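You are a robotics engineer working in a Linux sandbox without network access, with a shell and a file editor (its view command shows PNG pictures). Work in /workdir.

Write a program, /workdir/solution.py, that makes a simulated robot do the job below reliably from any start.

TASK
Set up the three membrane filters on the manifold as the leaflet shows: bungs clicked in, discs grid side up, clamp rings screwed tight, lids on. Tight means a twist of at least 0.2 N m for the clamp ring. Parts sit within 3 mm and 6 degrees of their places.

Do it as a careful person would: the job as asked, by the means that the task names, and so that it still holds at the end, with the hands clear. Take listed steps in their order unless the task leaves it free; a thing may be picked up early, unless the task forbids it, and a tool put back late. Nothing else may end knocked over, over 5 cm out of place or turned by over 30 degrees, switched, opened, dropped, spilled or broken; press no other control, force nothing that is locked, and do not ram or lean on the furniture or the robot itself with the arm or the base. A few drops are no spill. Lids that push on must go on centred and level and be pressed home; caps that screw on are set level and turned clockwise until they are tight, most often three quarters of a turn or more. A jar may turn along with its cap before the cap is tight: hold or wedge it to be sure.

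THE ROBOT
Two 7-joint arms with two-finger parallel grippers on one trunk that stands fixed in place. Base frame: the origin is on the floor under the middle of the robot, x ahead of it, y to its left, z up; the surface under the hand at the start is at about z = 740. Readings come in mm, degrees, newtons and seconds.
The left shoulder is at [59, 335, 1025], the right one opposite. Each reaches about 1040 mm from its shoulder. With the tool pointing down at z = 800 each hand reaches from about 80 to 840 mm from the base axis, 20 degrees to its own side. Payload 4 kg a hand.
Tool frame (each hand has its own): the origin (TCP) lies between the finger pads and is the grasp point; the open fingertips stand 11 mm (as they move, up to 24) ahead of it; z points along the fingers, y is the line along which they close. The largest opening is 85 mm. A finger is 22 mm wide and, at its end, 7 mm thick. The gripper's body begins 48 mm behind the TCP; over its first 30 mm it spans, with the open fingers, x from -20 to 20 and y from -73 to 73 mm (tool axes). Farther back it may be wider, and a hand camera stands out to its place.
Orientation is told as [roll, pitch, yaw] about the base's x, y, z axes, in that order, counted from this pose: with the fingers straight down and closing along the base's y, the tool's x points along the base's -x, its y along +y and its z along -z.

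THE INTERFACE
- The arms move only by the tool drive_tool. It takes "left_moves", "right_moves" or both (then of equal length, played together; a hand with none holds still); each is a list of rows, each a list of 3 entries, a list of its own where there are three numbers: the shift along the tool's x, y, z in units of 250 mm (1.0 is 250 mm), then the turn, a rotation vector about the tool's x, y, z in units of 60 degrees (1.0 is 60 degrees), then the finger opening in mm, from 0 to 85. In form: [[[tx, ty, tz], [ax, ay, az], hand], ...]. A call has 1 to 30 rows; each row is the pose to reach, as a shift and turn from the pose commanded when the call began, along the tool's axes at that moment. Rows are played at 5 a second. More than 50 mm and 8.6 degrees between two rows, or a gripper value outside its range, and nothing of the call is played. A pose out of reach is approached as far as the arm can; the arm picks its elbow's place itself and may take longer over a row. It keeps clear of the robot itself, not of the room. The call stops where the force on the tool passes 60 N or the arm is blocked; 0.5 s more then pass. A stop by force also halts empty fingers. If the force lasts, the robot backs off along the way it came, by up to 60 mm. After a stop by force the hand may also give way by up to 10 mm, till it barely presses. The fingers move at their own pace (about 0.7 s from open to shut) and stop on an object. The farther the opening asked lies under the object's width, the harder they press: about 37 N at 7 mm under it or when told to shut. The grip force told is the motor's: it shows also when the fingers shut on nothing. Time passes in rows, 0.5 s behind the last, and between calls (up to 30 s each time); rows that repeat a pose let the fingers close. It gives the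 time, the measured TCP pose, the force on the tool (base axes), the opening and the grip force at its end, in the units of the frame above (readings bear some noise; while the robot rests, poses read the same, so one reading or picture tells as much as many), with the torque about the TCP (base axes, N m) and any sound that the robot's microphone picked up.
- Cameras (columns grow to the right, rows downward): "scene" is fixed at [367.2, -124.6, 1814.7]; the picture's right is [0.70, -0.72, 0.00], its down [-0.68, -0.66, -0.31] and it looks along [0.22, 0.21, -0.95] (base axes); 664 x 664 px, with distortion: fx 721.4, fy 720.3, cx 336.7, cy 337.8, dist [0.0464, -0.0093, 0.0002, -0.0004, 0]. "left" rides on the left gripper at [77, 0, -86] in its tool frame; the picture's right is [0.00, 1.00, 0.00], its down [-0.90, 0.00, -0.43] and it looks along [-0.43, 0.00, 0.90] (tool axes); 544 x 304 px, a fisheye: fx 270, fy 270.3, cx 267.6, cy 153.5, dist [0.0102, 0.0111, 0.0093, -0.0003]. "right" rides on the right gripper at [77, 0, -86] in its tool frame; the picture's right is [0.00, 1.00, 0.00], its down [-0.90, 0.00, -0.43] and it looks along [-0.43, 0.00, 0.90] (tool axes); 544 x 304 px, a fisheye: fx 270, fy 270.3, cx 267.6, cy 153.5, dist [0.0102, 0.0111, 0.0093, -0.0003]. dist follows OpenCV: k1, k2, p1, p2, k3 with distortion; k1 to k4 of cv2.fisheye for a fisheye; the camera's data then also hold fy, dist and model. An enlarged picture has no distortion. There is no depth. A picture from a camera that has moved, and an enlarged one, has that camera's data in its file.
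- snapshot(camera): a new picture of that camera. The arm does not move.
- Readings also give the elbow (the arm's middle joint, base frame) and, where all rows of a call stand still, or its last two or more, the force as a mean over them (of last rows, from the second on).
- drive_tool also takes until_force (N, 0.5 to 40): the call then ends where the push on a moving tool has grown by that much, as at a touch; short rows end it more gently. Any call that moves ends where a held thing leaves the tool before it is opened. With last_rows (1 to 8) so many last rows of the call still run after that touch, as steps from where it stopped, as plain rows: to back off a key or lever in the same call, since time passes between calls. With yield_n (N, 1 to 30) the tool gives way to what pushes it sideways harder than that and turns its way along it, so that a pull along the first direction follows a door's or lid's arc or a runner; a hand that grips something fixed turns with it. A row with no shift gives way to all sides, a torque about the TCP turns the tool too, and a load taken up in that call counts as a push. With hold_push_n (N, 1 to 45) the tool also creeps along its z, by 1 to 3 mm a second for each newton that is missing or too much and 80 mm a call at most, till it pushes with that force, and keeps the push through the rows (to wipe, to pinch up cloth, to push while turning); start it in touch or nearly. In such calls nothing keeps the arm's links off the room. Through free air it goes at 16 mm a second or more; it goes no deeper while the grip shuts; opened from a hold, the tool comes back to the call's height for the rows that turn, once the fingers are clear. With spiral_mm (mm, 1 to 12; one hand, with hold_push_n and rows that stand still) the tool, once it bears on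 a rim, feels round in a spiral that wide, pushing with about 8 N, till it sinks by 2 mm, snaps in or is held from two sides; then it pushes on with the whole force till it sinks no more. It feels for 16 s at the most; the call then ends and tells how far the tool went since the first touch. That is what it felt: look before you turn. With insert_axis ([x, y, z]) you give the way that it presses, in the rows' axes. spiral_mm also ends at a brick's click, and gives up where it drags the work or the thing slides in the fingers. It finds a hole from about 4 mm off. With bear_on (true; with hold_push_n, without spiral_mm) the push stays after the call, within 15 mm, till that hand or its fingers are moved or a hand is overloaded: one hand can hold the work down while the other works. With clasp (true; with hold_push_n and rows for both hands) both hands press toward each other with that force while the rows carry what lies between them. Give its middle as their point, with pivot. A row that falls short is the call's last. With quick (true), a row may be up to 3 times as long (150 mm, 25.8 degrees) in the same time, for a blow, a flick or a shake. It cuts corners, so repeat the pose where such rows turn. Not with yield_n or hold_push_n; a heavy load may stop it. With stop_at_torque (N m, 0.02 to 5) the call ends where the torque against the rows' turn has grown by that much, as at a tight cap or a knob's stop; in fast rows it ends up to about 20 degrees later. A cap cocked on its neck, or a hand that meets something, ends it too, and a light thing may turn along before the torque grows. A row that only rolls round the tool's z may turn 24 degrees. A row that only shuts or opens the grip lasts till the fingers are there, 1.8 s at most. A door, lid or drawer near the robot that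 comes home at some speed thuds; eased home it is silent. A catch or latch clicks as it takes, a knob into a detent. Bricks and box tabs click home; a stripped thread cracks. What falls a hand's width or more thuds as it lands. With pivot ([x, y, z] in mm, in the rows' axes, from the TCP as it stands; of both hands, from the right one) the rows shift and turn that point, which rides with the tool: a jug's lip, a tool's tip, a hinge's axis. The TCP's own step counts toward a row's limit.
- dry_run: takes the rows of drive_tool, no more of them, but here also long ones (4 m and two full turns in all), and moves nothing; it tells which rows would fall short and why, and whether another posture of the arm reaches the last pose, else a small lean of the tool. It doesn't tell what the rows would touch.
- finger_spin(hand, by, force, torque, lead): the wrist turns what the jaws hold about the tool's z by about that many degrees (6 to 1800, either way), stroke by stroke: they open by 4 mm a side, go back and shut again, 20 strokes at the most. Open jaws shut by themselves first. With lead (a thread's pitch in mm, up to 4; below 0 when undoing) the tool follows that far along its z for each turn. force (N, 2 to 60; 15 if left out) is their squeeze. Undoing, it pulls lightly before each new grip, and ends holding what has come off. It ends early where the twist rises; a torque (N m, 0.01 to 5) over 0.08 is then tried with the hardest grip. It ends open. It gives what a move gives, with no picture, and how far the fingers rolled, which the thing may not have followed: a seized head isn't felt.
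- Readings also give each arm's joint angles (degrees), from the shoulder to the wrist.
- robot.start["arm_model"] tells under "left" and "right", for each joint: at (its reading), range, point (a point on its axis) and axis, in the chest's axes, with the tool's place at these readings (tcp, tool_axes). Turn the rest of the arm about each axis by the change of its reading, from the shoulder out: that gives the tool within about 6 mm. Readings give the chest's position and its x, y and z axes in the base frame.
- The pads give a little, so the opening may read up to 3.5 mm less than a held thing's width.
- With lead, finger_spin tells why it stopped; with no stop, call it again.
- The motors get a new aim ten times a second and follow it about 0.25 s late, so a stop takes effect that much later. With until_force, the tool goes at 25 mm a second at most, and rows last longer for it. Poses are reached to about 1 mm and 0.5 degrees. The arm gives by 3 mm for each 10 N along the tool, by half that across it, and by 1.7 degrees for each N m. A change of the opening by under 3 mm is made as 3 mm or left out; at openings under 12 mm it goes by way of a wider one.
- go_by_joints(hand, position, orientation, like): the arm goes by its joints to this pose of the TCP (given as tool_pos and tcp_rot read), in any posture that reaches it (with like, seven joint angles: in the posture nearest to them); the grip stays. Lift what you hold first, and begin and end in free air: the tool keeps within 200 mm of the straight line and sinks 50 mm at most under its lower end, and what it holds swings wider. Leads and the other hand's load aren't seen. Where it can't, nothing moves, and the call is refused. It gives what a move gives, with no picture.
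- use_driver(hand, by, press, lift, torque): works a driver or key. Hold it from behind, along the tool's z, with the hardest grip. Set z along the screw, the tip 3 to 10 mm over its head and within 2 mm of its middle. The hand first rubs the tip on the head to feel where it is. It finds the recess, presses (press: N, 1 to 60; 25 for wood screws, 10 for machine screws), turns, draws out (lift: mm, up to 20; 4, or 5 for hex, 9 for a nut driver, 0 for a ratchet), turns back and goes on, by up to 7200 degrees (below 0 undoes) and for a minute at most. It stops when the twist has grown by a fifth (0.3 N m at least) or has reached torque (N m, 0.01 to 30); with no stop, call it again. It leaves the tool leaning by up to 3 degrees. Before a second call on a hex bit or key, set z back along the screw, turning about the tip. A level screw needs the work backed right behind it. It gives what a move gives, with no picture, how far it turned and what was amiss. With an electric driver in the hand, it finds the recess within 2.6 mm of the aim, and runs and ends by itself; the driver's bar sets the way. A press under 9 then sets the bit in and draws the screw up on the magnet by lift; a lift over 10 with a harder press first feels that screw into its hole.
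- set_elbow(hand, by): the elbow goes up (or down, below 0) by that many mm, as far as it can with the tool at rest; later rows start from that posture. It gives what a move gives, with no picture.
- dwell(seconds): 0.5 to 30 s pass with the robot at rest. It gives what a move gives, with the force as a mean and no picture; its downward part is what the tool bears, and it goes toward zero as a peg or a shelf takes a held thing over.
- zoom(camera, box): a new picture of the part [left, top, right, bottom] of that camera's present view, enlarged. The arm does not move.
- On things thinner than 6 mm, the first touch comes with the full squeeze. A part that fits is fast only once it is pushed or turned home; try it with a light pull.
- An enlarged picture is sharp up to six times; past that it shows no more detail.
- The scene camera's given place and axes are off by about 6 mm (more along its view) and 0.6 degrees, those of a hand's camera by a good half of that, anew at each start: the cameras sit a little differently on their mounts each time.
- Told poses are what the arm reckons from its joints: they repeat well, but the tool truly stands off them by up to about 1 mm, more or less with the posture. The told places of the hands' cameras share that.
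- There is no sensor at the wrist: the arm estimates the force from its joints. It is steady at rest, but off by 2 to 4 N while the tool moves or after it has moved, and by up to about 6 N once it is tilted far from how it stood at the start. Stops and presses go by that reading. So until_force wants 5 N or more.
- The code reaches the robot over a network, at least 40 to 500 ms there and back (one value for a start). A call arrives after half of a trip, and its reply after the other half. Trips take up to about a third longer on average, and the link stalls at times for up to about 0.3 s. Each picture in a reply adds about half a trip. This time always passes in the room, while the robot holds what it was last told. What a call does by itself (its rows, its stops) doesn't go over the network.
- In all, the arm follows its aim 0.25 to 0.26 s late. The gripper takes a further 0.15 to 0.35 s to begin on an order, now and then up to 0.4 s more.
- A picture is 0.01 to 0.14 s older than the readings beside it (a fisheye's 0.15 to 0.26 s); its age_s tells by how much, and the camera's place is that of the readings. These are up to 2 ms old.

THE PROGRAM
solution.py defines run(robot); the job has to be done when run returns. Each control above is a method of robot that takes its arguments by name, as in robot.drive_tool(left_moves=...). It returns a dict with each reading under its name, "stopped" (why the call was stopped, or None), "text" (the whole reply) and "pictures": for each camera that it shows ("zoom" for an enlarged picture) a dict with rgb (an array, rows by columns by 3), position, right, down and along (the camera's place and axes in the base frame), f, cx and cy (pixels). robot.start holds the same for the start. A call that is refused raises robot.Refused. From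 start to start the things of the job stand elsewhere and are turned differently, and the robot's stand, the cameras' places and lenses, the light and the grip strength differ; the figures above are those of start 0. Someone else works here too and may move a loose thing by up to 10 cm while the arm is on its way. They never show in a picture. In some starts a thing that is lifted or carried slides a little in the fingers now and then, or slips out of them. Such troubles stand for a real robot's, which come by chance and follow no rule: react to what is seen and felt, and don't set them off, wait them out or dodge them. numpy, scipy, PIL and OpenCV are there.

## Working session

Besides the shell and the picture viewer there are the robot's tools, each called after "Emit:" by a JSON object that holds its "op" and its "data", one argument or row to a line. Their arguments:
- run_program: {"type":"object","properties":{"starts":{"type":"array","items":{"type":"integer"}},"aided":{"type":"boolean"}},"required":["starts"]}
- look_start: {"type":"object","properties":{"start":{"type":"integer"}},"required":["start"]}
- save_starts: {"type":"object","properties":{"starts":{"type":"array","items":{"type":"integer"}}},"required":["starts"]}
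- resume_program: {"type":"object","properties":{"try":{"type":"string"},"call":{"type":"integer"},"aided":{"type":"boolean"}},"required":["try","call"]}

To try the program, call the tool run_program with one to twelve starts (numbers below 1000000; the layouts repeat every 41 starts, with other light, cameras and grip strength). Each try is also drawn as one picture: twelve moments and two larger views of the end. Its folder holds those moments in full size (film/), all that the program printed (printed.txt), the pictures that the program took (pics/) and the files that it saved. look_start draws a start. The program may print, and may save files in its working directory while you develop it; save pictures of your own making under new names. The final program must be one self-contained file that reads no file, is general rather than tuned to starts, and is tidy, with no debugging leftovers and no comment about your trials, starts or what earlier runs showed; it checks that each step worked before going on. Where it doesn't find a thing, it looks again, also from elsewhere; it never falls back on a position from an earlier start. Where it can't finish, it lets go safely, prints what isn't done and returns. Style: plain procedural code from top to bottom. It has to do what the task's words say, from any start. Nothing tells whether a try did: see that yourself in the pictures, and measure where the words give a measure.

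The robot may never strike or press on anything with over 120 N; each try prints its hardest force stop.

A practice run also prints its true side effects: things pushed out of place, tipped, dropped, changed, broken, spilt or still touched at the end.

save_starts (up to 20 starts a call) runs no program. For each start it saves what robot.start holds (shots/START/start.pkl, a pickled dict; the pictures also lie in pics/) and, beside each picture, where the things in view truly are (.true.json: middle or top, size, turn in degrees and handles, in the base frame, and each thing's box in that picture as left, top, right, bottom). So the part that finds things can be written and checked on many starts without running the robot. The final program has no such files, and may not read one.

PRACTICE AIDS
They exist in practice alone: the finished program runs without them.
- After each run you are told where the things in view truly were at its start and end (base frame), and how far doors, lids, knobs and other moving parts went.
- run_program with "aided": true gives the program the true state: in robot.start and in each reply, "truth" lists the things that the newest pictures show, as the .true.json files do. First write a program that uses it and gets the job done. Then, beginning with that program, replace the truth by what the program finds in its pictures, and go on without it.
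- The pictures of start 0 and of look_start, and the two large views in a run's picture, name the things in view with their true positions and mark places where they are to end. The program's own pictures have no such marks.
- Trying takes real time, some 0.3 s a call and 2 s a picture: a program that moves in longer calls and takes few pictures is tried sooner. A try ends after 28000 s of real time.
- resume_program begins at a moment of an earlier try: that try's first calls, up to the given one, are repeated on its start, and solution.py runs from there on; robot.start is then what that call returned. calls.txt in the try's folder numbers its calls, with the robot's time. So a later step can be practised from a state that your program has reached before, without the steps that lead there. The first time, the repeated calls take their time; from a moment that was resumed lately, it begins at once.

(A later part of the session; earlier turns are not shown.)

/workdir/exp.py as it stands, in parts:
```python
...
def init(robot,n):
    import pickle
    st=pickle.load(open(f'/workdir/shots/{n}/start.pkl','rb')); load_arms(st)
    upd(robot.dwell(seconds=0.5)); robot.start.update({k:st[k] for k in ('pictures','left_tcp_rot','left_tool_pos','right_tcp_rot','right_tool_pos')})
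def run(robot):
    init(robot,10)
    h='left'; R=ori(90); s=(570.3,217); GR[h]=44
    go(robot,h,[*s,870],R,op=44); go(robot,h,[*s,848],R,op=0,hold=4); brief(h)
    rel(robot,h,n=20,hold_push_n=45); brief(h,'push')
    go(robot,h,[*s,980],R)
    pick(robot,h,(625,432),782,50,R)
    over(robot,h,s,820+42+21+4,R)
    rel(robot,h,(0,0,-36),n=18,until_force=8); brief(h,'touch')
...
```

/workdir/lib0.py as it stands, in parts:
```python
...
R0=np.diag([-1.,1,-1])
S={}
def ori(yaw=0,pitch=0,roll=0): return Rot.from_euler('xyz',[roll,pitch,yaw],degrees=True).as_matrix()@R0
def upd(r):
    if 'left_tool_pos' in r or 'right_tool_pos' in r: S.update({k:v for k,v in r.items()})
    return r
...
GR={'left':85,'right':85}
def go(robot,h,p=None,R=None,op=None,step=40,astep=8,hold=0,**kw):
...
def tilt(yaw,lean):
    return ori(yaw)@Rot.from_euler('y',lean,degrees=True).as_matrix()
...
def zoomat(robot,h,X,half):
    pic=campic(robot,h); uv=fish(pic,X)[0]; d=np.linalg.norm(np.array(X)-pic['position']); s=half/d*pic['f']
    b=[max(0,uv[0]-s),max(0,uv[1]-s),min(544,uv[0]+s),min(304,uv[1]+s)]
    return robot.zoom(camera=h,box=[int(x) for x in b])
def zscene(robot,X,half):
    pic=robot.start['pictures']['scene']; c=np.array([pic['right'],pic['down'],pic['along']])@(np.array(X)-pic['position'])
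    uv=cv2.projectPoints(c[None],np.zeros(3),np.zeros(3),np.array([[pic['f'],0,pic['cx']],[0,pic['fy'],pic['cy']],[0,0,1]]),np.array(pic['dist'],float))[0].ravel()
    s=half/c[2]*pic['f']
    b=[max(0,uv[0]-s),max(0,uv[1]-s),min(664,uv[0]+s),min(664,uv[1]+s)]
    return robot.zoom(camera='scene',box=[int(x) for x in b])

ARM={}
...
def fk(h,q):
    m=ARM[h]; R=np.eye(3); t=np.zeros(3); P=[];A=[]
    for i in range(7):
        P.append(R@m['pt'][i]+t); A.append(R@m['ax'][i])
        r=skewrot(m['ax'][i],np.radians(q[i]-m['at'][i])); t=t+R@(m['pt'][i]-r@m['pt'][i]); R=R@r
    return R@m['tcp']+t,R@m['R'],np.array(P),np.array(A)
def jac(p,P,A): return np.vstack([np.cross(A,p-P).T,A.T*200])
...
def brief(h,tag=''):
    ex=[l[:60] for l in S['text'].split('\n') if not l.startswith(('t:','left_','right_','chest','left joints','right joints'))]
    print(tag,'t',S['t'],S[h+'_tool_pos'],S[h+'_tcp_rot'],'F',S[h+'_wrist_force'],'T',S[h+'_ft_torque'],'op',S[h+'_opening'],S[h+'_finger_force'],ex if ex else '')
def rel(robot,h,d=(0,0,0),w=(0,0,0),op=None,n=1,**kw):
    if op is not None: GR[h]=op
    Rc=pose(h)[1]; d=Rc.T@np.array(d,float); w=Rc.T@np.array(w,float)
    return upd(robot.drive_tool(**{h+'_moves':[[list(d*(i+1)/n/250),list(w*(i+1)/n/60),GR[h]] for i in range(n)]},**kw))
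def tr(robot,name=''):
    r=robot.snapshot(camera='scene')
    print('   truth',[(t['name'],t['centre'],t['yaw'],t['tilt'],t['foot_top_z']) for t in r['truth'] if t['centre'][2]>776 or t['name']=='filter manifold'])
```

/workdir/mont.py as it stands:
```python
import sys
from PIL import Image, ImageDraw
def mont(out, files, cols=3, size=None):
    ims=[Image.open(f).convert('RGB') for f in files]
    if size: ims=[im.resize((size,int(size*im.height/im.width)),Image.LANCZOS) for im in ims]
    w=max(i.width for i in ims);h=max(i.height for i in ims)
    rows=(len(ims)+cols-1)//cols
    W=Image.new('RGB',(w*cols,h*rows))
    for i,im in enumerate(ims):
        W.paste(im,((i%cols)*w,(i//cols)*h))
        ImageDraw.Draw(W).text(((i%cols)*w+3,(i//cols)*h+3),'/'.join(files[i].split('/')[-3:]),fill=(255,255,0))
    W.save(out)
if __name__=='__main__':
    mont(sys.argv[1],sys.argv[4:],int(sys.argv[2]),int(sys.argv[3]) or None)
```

View /workdir/m1.png

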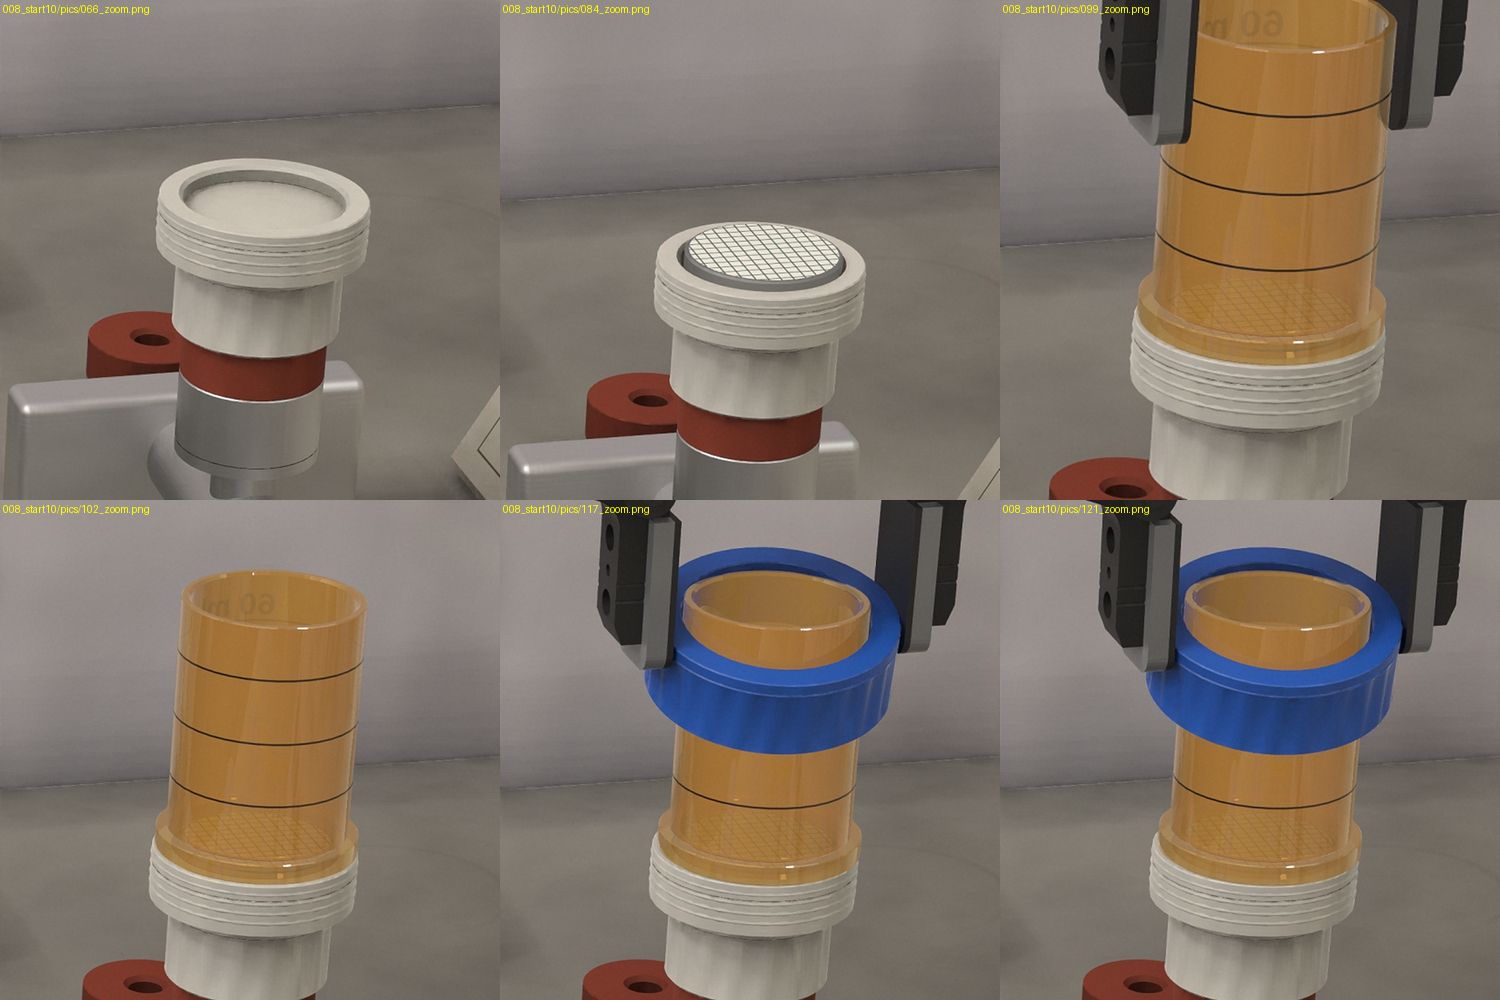

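```bash
cd /workdir; python3 - <<'E'
s=open('exp.py').read()
s=s[:s.index('def run(')]+'''
def tr(robot,name=''):
    r=robot.snapshot(camera='scene')
    print('   truth',[(t['name'].split()[-1],t['centre'],t['yaw'],t['tilt']) for t in r['truth'] if t['centre'][2]>776 or t['name']=='filter manifold'])
def run(robot):
    init(robot,10)
    h='left'; R=ori(90); s=(570.5,217); GR[h]=54
    rel(robot,h,(0,0,6),n=2); brief(h)
    rel(robot,h,op=68); rel(robot,h,n=4); tr(robot); zscene(robot,[*s,870],60)
    go(robot,h,[*s,920],ori(130))
    rel(robot,h,(0,0,-50),n=15,until_force=5); brief(h,'touch')
    zscene(robot,[*s,890],70)
    rel(robot,h,(0,0,3),n=2); brief(h,'up')
    for k in range(4):
        rel(robot,h,op=50); brief(h,'grip')
        for i in range(3):
            rel(robot,h,d=(0,0,-0.7),w=(0,0,-30),n=5); brief(h,'twist')
        tr(robot)
        rel(robot,h,op=68)
        rel(robot,h,d=(0,0,1.4),w=(0,0,90),n=5); brief(h,'back')
    zscene(robot,[*s,870],60)
'''
open('exp.py','w').write(s)
E
cat lib0.py exp.py > solution.py
```

```text
(no output)
```

Emit:
{"op": "resume_program", "data": {
  "try": "runs/008_start10",
  "call": 97,
  "aided": true
}}

```text
start 10: the program ran to its end; ended at 254 s after 39 calls; force stops 0; side effects: none; picture: runs/009_start10/film.png
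truly, at the start (base frame, mm): filter manifold middle [570.0, 122.0, 774.0], turned -90.0 degrees; filter holder middle [625.0, 432.0, 769.0], turned 151.0 degrees; membrane disc middle [323.0, 340.0, 758.0], turned -90.0 degrees; filter funnel middle [405.0, 133.0, 772.0], turned -175.0 degrees; funnel lid middle [320.0, 122.0, 754.0], turned -180.0 degrees; filter holder middle [381.0, 514.0, 769.0], turned 113.0 degrees; membrane disc middle [395.0, 340.0, 758.0], turned -90.0 degrees; filter funnel middle [474.0, -50.0, 772.0], turned -25.0 degrees; funnel lid middle [474.0, 248.0, 754.0], turned -130.0 degrees; filter holder middle [300.0, 505.0, 769.0], turned 117.0 degrees; membrane disc middle [467.0, 340.0, 758.0], turned -90.0 degrees; filter funnel middle [509.0, -154.0, 772.0], turned -98.0 degrees; funnel lid middle [475.0, 166.0, 754.0], turned -10.0 degrees; rubber bung middle [317.0, 248.0, 753.0], turned 73.0 degrees; clamp ring middle [380.0, -2.0, 750.0], turned -84.0 degrees; rubber bung middle [403.0, 203.0, 753.0], turned 163.0 degrees
truly, at the end (base frame, mm): filter manifold middle [570.0, 122.0, 774.0], turned -90.0 degrees; filter holder middle [570.0, 217.0, 825.0], turned -69.0 degrees; membrane disc middle [323.0, 340.0, 758.0], turned -90.0 degrees; filter funnel middle [571.0, 217.0, 886.0], turned -123.0 degrees; funnel lid middle [320.0, 122.0, 754.0], turned -180.0 degrees; filter holder middle [381.0, 514.0, 769.0], turned 113.0 degrees; membrane disc middle [395.0, 340.0, 758.0], turned -90.0 degrees; filter funnel middle [474.0, -50.0, 772.0], turned -25.0 degrees; funnel lid middle [474.0, 248.0, 754.0], turned -130.0 degrees; filter holder middle [300.0, 505.0, 769.0], turned 117.0 degrees; filter funnel middle [509.0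, -154.0, 772.0], turned -98.0 degrees; funnel lid middle [475.0, 166.0, 754.0], turned -10.0 degrees; rubber bung middle [317.0, 248.0, 753.0], turned 73.0 degrees; clamp ring middle [570.0, 217.0, 859.0], turned -85.0 degrees; rubber bung middle [570.0, 217.0, 807.0], turned 141.0 degrees; clamp ring middle [384.0, -110.0, 750.0], turned -154.0 degrees
0, 0), ('bung', [570.0, 217.0, 807.0], 154.0, 0)]
back t 217.9 [571.0, 218.0, 872.1] [0.0, 0.1, 130.1] F [0.2, 1.6, 0.8] T [-0.33, -0.08, 0.06] op 68.8 0.0 
grip t 219.5 [571.0, 217.6, 873.4] [0.0, 0.1, 130.0] F [-1.2, 0.0, 3.4] T [-0.21, -0.15, 0.08] op 60.0 53.9 
twist t 221.4 [570.9, 217.5, 873.2] [-0.3, 0.1, 100.1] F [-1.2, 0.1, 4.8] T [-0.21, 0.03, 0.05] op 60.0 53.6 
twist t 223.2 [570.7, 217.4, 873.1] [-0.4, 0.3, 70.2] F [-1.9, -0.6, 4.5] T [-0.31, 0.04, 0.2] op 60.0 53.4 
twist t 225.1 [571.1, 217.3, 873.2] [-0.3, 0.5, 40.0] F [-0.7, 0.6, 6.8] T [-0.46, 0.0, 0.04] op 60.0 53.7 
   truth [('manifold', [570.0, 122.0, 774.0], -90.0, 0), ('holder', [571.0, 217.0, 825.0], 35.0, 0), ('funnel', [571.0, 218.0, 886.0], 4.0, 0), ('ring', [571.0, 217.0, 859.0], 93.0, 0), ('bung', [570.0, 217.0, 807.0], 150.0, 0)]
back t 229.6 [571.0, 217.9, 871.7] [-0.4, 0.2, 130.3] F [0.0, 0.2, 1.1] T [-0.24, 0.11, 0.05] op 68.8 0.0 
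grip t 231.2 [570.9, 217.6, 873.1] [-0.4, 0.2, 130.1] F [-1.0, -0.3, 4.4] T [-0.12, 0.1, -0.06] op 60.0 51.8 
twist t 233.1 [570.7, 217.5, 873.1] [-0.5, 0.2, 100.3] F [-2.1, 0.1, 4.3] T [-0.35, -0.27, 0.13] op 60.0 52.0 
twist t 235.0 [571.0, 217.4, 873.1] [-0.5, 0.4, 70.2] F [-1.6, -0.2, 5.9] T [-0.32, -0.02, -0.04] op 59.6 51.8 
twist t 236.8 [571.1, 217.1, 873.1] [-0.6, 0.2, 40.4] F [-3.2, 0.1, 8.6] T [-0.46, -0.05, 0.09] op 59.6 50.8 
   truth [('manifold', [570.0, 122.0, 774.0], -90.0, 0), ('holder', [571.0, 217.0, 825.0], -38.0, 0), ('funnel', [571.0, 218.0, 886.0], -84.0, 1), ('ring', [571.0, 217.0, 859.0], 4.0, 0), ('bung', [570.0, 217.0, 807.0], 143.0, 0)]
back t 241.6 [570.7, 218.1, 870.7] [-0.3, -0.4, 130.4] F [-1.3, 1.4, 1.1] T [-0.34, -0.12, -0.05] op 68.8 0.0 
grip t 243.0 [570.5, 217.8, 871.0] [-0.2, -0.4, 130.2] F [-2.4, 0.4, 2.7] T [-0.3, -0.08, -0.08] op 61.6 56.4 
twist t 244.8 [570.8, 217.6, 870.8] [-0.4, -0.4, 99.9] F [-1.4, 2.4, 4.4] T [-0.51, -0.04, 0.11] op 61.6 56.9 
twist t 246.7 [570.4, 217.1, 870.3] [-0.4, -0.3, 70.0] F [-0.6, -1.6, 3.8] T [-0.14, 0.02, -0.02] op 61.6 56.6 
twist t 248.5 [570.7, 216.7, 870.3] [-0.4, -0.3, 40.2] F [-0.5, -1.3, 6.7] T [-0.3, 0.19, 0.15] op 61.6 56.9 
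   truth [('manifold', [570.0, 122.0, 774.0], -90.0, 0), ('holder', [570.0, 217.0, 825.0], -70.0, 0), ('funnel', [570.0, 217.0, 886.0], -172.0, 0), ('ring', [570.0, 217.0, 859.0], -86.0, 0), ('bung', [570.0, 217.0, 807.0], 141.0, 0)]
back t 253.2 [570.5, 217.5, 869.9] [-0.6, -0.5, 130.0] F [-0.3, 0.7, 1.3] T [-0.2, 0.03, 0.03] op 68.4 0.1
```

```bash
cd /workdir; D=$(ls -d runs/* | tail -1); head -12 $D/printed.txt | cut -c1-250; tail -1 $D/calls.txt; python3 mont.py m1.png 3 500 $(ls $D/pics/*zoom.png | tail -3)
```

```text
 t 193.8 [570.3, 216.5, 925.6] [-0.1, 0.1, 90.0] F [0.4, 1.4, 1.2] T [-0.4, -0.13, 0.06] op 58.0 20.6 
   truth [('manifold', [570.0, 122.0, 774.0], -90.0, 0), ('holder', [571.0, 217.0, 825.0], 116.0, 0), ('funnel', [570.0, 217.0, 886.0], -177.0, 0), ('ring', [571.0, 217.0, 860.0], -87.0, 0), ('bung', [570.0, 217.0, 807.0], 157.0, 0)]
touch t 203.9 [570.6, 217.1, 870.3] [0.1, 0.1, 130.3] F [-0.4, 0.6, 1.9] T [-0.2, 0.03, 0.18] op 68.4 0.1 
up t 205.7 [570.6, 217.3, 872.6] [0.0, 0.1, 130.2] F [0.7, 1.5, 0.7] T [-0.37, 0.19, 0.06] op 68.4 0.1 
grip t 207.4 [570.5, 217.0, 873.7] [0.0, 0.1, 130.2] F [-0.8, 0.9, 2.7] T [-0.33, -0.03, 0.05] op 59.6 49.2 
twist t 209.2 [570.6, 217.2, 873.5] [0.1, 0.2, 99.9] F [-0.7, 2.0, 2.8] T [-0.54, 0.06, 0.09] op 59.6 48.7 
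twist t 211.1 [570.4, 217.2, 873.4] [0.0, 0.1, 70.2] F [-1.2, 1.9, 4.7] T [-0.32, -0.08, 0.02] op 59.6 48.9 
twist t 213.0 [570.7, 217.2, 873.4] [0.0, 0.3, 40.1] F [-1.4, 0.9, 5.1] T [-0.34, 0.02, 0.09] op 59.6 48.8 
   truth [('manifold', [570.0, 122.0, 774.0], -90.0, 0), ('holder', [571.0, 217.0, 825.0], 75.0, 0), ('funnel', [571.0, 218.0, 886.0], 94.0, 0), ('ring', [571.0, 217.0, 859.0], -177.0, 0), ('bung', [570.0, 217.0, 807.0], 154.0, 0)]
back t 217.9 [571.0, 218.0, 872.1] [0.0, 0.1, 130.1] F [0.2, 1.6, 0.8] T [-0.33, -0.08, 0.06] op 68.8 0.0 
grip t 219.5 [571.0, 217.6, 873.4] [0.0, 0.1, 130.0] F [-1.2, 0.0, 3.4] T [-0.21, -0.15, 0.08] op 60.0 53.9 
twist t 221.4 [570.9, 217.5, 873.2] [-0.3, 0.1, 100.1] F [-1.2, 0.1, 4.8] T [-0.21, 0.03, 0.05] op 60.0 53.6 
136 253.5 s zoom
```

View /workdir/m1.png

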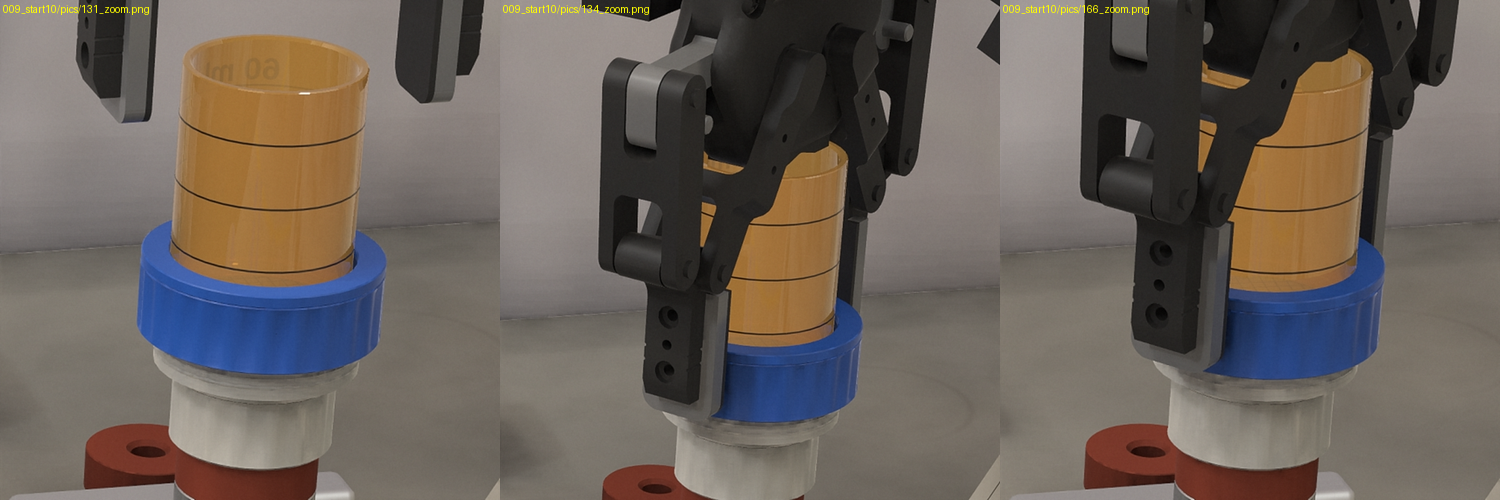

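```bash
cd /workdir; sed -n 98,104p runs/009_start10/calls.txt | tr '\n' ';'; python3 - <<'E'
s=open('exp.py').read()
s=s[:s.index('def run(')]+'''
def ik2(h,p,R):
    rng=np.random.default_rng(0); best=None; m=ARM[h]
    for k in range(60):
        q=np.array([0,30,0,90,0,-40,0.])+rng.normal(0,1,7)*[40,20,30,20,50,30,80]
        for it in range(60):
            pc,Rc,P,A=fk(h,q); e=np.r_[p-pc,200*Rot.from_matrix(R@Rc.T).as_rotvec()]
            if np.linalg.norm(e)<0.05: break
            J=jac(pc,P,A); dq=np.degrees(J.T@np.linalg.solve(J@J.T+25*np.eye(6),e)); q+=dq*min(1,25/np.abs(dq).max())
        else: continue
        q=(q+180)%360-180
        if (q<m['rng'][:,0]+10).any() or (q>m['rng'][:,1]-10).any(): continue
        c=abs(q[2])+0.3*abs(q[4])+0.3*abs(q[6])+0.3*abs(q[0])
        if best is None or c<best[0]: best=(c,q)
    return best[1]
def jgo2(robot,h,p,R):
    q=ik2(h,np.array(p,float),R); e=Rot.from_matrix(R@R0.T).as_euler('xyz',degrees=True)
    upd(robot.go_by_joints(hand=h,position=[float(x) for x in p],orientation=[float(x) for x in e],like=[float(x) for x in q])); print(q.round(),S[h+'_joint angles'])
def run(robot):
    init(robot,10)
    h='left'; s=np.array([570.5,217,0]); GR[h]=68
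    go(robot,h,[*s[:2],980],ori(180))
    Rr=tilt(200,82); c=s+[0,0,826]-Rr[:,2]*13
    jgo2(robot,'right',c-Rr[:,2]*90+[0,0,100],Rr); brief('right')
    go(robot,'right',c-Rr[:,2]*60,Rr,op=56,hold=2); brief('right'); zoomat(robot,'right',s+[0,0,840],50)
    go(robot,'right',c,Rr,step=15,hold=2);  go(robot,'right',c,Rr); brief('right')
    rel(robot,'right',op=34); brief('right')
    go(robot,h,[*s[:2],879],ori(220),step=20,hold=2); brief(h); 
    robot.snapshot(camera='scene'); zscene(robot,[*s[:2],880],100); robot.snapshot(camera='right')
    for k in range(8):
        rel(robot,h,op=53); 
        for i in range(4):
            rel(robot,h,d=(0,0,-0.1),w=(0,0,-20),n=4,stop_at_torque=0.35); print(k,i,S['left_tool_pos'][2],S['left_tcp_rot'][2],S['left_wrist_force'][2],S['left_ft_torque'][2],S['right_ft_torque'][2],S['left_opening'],S['left_finger_force'],(S['stopped'] or '')[:60],[l for l in S['text'].split('\\n') if 'heard' in l or 'reach' in l])
            if S['stopped']: break
        st=S['stopped']
        tr(robot)
        if st: break
        rel(robot,h,op=66)
        go(robot,h,[*s[:2],879],ori(220))
    zscene(robot,[*s[:2],870],60); robot.snapshot(camera='right')
'''
open('exp.py','w').write(s)
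E
cat lib0.py exp.py > solution.py
```

```text
98 192.6 s dwell;99 193.8 s drive_tool;100 195.3 s drive_tool;101 197.0 s drive_tool;102 197.3 s snapshot;103 197.8 s zoom;104 200.1 s drive_tool;
```

Emit:
{"op": "resume_program", "data": {
  "try": "runs/009_start10",
  "call": 103,
  "aided": true
}}

```text
start 10: the program ran to its end; ended at 257 s after 34 calls; force stops 0; side effects: mf holder0 is still touched; mf ring0 is still touched; picture: runs/010_start10/film.png
truly, at the start (base frame, mm): filter manifold middle [570.0, 122.0, 774.0], turned -90.0 degrees; filter holder middle [625.0, 432.0, 769.0], turned 151.0 degrees; membrane disc middle [323.0, 340.0, 758.0], turned -90.0 degrees; filter funnel middle [405.0, 133.0, 772.0], turned -175.0 degrees; funnel lid middle [320.0, 122.0, 754.0], turned -180.0 degrees; filter holder middle [381.0, 514.0, 769.0], turned 113.0 degrees; membrane disc middle [395.0, 340.0, 758.0], turned -90.0 degrees; filter funnel middle [474.0, -50.0, 772.0], turned -25.0 degrees; funnel lid middle [474.0, 248.0, 754.0], turned -130.0 degrees; filter holder middle [300.0, 505.0, 769.0], turned 117.0 degrees; membrane disc middle [467.0, 340.0, 758.0], turned -90.0 degrees; filter funnel middle [509.0, -154.0, 772.0], turned -98.0 degrees; funnel lid middle [475.0, 166.0, 754.0], turned -10.0 degrees; rubber bung middle [317.0, 248.0, 753.0], turned 73.0 degrees; clamp ring middle [380.0, -2.0, 750.0], turned -84.0 degrees; rubber bung middle [403.0, 203.0, 753.0], turned 163.0 degrees
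truly, at the end (base frame, mm): filter manifold middle [570.0, 122.0, 774.0], turned -90.0 degrees; filter holder middle [571.0, 217.0, 825.0], turned 115.0 degrees; membrane disc middle [323.0, 340.0, 758.0], turned -90.0 degrees; filter funnel middle [570.0, 218.0, 886.0], turned -177.0 degrees; funnel lid middle [320.0, 122.0, 754.0], turned -180.0 degrees; filter holder middle [381.0, 514.0, 769.0], turned 113.0 degrees; membrane disc middle [395.0, 340.0, 758.0], turned -90.0 degrees; filter funnel middle [474.0, -50.0, 772.0], turned -25.0 degrees; funnel lid middle [474.0, 248.0, 754.0], turned -130.0 degrees; filter holder middle [300.0, 505.0, 769.0], turned 117.0 degrees; filter funnel middle [509.0, -154.0, 772.0], turned -98.0 degrees; funnel lid middle [475.0, 166.0, 754.0], turned -10.0 degrees; rubber bung middle [317.0, 248.0, 753.0], turned 73.0 degrees; clamp ring middle [571.0, 217.0, 859.0], turned 74.0 degrees; rubber bung middle [570.0, 217.0, 807.0], turned 157.0 degrees; clamp ring middle [384.0, -110.0, 750.0], turned -154.0 degrees
[ 72.  52.  -0. 110. -56. -72.  15.] [72.5, 52.0, -0.1, 110.5, -55.9, -71.6, 14.6]
 t 212.6 [474.4, 182.3, 940.3] [-0.4, 81.9, -160.4] F [2.9, 0.8, 2.2] T [0.53, 0.54, -0.2] op 85.2 0.0 
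 t 214.5 [503.0, 191.6, 836.5] [-0.6, 81.9, -160.6] F [3.0, 0.5, 2.1] T [0.41, 0.66, -0.17] op 56.4 0.0 
 t 218.1 [558.4, 212.7, 827.9] [-1.1, 81.9, -161.0] F [1.9, -0.9, 2.4] T [0.31, 0.57, 0.14] op 56.4 0.1 
 t 220.1 [558.3, 212.4, 827.9] [-0.8, 81.9, -160.7] F [2.2, -0.9, 2.6] T [0.32, 0.59, 0.2] op 39.6 28.2 
 t 222.6 [570.3, 217.5, 879.1] [-0.2, -0.3, -139.8] F [-0.4, 0.5, 1.5] T [-0.28, -0.13, 0.15] op 68.4 0.0 
0 0 879.4 -159.8 3.0 0.04 0.15 58.4 25.1  []
0 1 879.2 -179.7 1.2 0.14 0.14 58.4 25.3  []
0 2 879.1 160.0 2.0 0.18 -0.14 58.4 25.0  []
0 3 879.0 140.1 1.0 -0.02 -0.14 58.4 25.2  []
   truth [('manifold', [570.0, 122.0, 774.0], -90.0, 0), ('holder', [571.0, 217.0, 825.0], 115.0, 0), ('funnel', [570.0, 217.0, 886.0], -178.0, 0), ('ring', [571.0, 217.0, 859.0], -167.0, 0), ('bung', [570.0, 217.0, 807.0], 157.0, 0)]
1 0 878.8 -159.8 0.5 0.14 -0.1 57.6 22.7  []
1 1 878.7 -180.0 1.1 0.0 -0.1 57.6 22.5  []
1 2 878.6 160.1 -0.5 0.02 -0.04 57.6 21.9  []
1 3 878.5 140.3 1.5 0.17 -0.08 57.6 21.9  []
   truth [('manifold', [570.0, 122.0, 774.0], -90.0, 0), ('holder', [571.0, 217.0, 825.0], 115.0, 0), ('funnel', [570.0, 218.0, 886.0], -178.0, 0), ('ring', [571.0, 217.0, 859.0], 113.0, 0), ('bung', [570.0, 217.0, 807.0], 157.0, 0)]
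2 0 879.2 -160.3 0.7 -0.15 -0.11 58.9 29.4  []
2 1 879.1 -179.4 1.1 0.18 -0.03 58.9 29.4 stopped in row 4 (left hand): the torque grew by the amount  []
   truth [('manifold', [570.0, 122.0, 774.0], -90.0, 0), ('holder', [571.0, 217.0, 825.0], 115.0, 0), ('funnel', [570.0, 218.0, 886.0], -177.0, 0), ('ring', [571.0, 217.0, 859.0], 74.0, 0), ('bung', [570.0, 217.0, 807.0], 157.0, 0)]
```

```bash
cd /workdir; D=$(ls -d runs/* | tail -1); head -14 $D/printed.txt | cut -c1-250; tail -1 $D/calls.txt; ls $D/pics/*.png | tail -20 | xargs -n1 basename | tr '\n' ' '
```

```text
[ 72.  52.  -0. 110. -56. -72.  15.] [72.5, 52.0, -0.1, 110.5, -55.9, -71.6, 14.6]
 t 212.6 [474.4, 182.3, 940.3] [-0.4, 81.9, -160.4] F [2.9, 0.8, 2.2] T [0.53, 0.54, -0.2] op 85.2 0.0 
 t 214.5 [503.0, 191.6, 836.5] [-0.6, 81.9, -160.6] F [3.0, 0.5, 2.1] T [0.41, 0.66, -0.17] op 56.4 0.0 
 t 218.1 [558.4, 212.7, 827.9] [-1.1, 81.9, -161.0] F [1.9, -0.9, 2.4] T [0.31, 0.57, 0.14] op 56.4 0.1 
 t 220.1 [558.3, 212.4, 827.9] [-0.8, 81.9, -160.7] F [2.2, -0.9, 2.6] T [0.32, 0.59, 0.2] op 39.6 28.2 
 t 222.6 [570.3, 217.5, 879.1] [-0.2, -0.3, -139.8] F [-0.4, 0.5, 1.5] T [-0.28, -0.13, 0.15] op 68.4 0.0 
0 0 879.4 -159.8 3.0 0.04 0.15 58.4 25.1  []
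0 1 879.2 -179.7 1.2 0.14 0.14 58.4 25.3  []
0 2 879.1 160.0 2.0 0.18 -0.14 58.4 25.0  []
0 3 879.0 140.1 1.0 -0.02 -0.14 58.4 25.2  []
   truth [('manifold', [570.0, 122.0, 774.0], -90.0, 0), ('holder', [571.0, 217.0, 825.0], 115.0, 0), ('funnel', [570.0, 217.0, 886.0], -178.0, 0), ('ring', [571.0, 217.0, 859.0], -167.0, 0), ('bung', [570.0, 217.0, 807.0], 157.0, 0)]
1 0 878.8 -159.8 0.5 0.14 -0.1 57.6 22.7  []
1 1 878.7 -180.0 1.1 0.0 -0.1 57.6 22.5  []
1 2 878.6 160.1 -0.5 0.02 -0.04 57.6 21.9  []
137 256.4 s snapshot
132_zoom.png 139_zoom.png 144_scene.png 145_zoom.png 146_right.png 152_scene.png 161_scene.png 167_scene.png 168_zoom.png 169_right.png 
```

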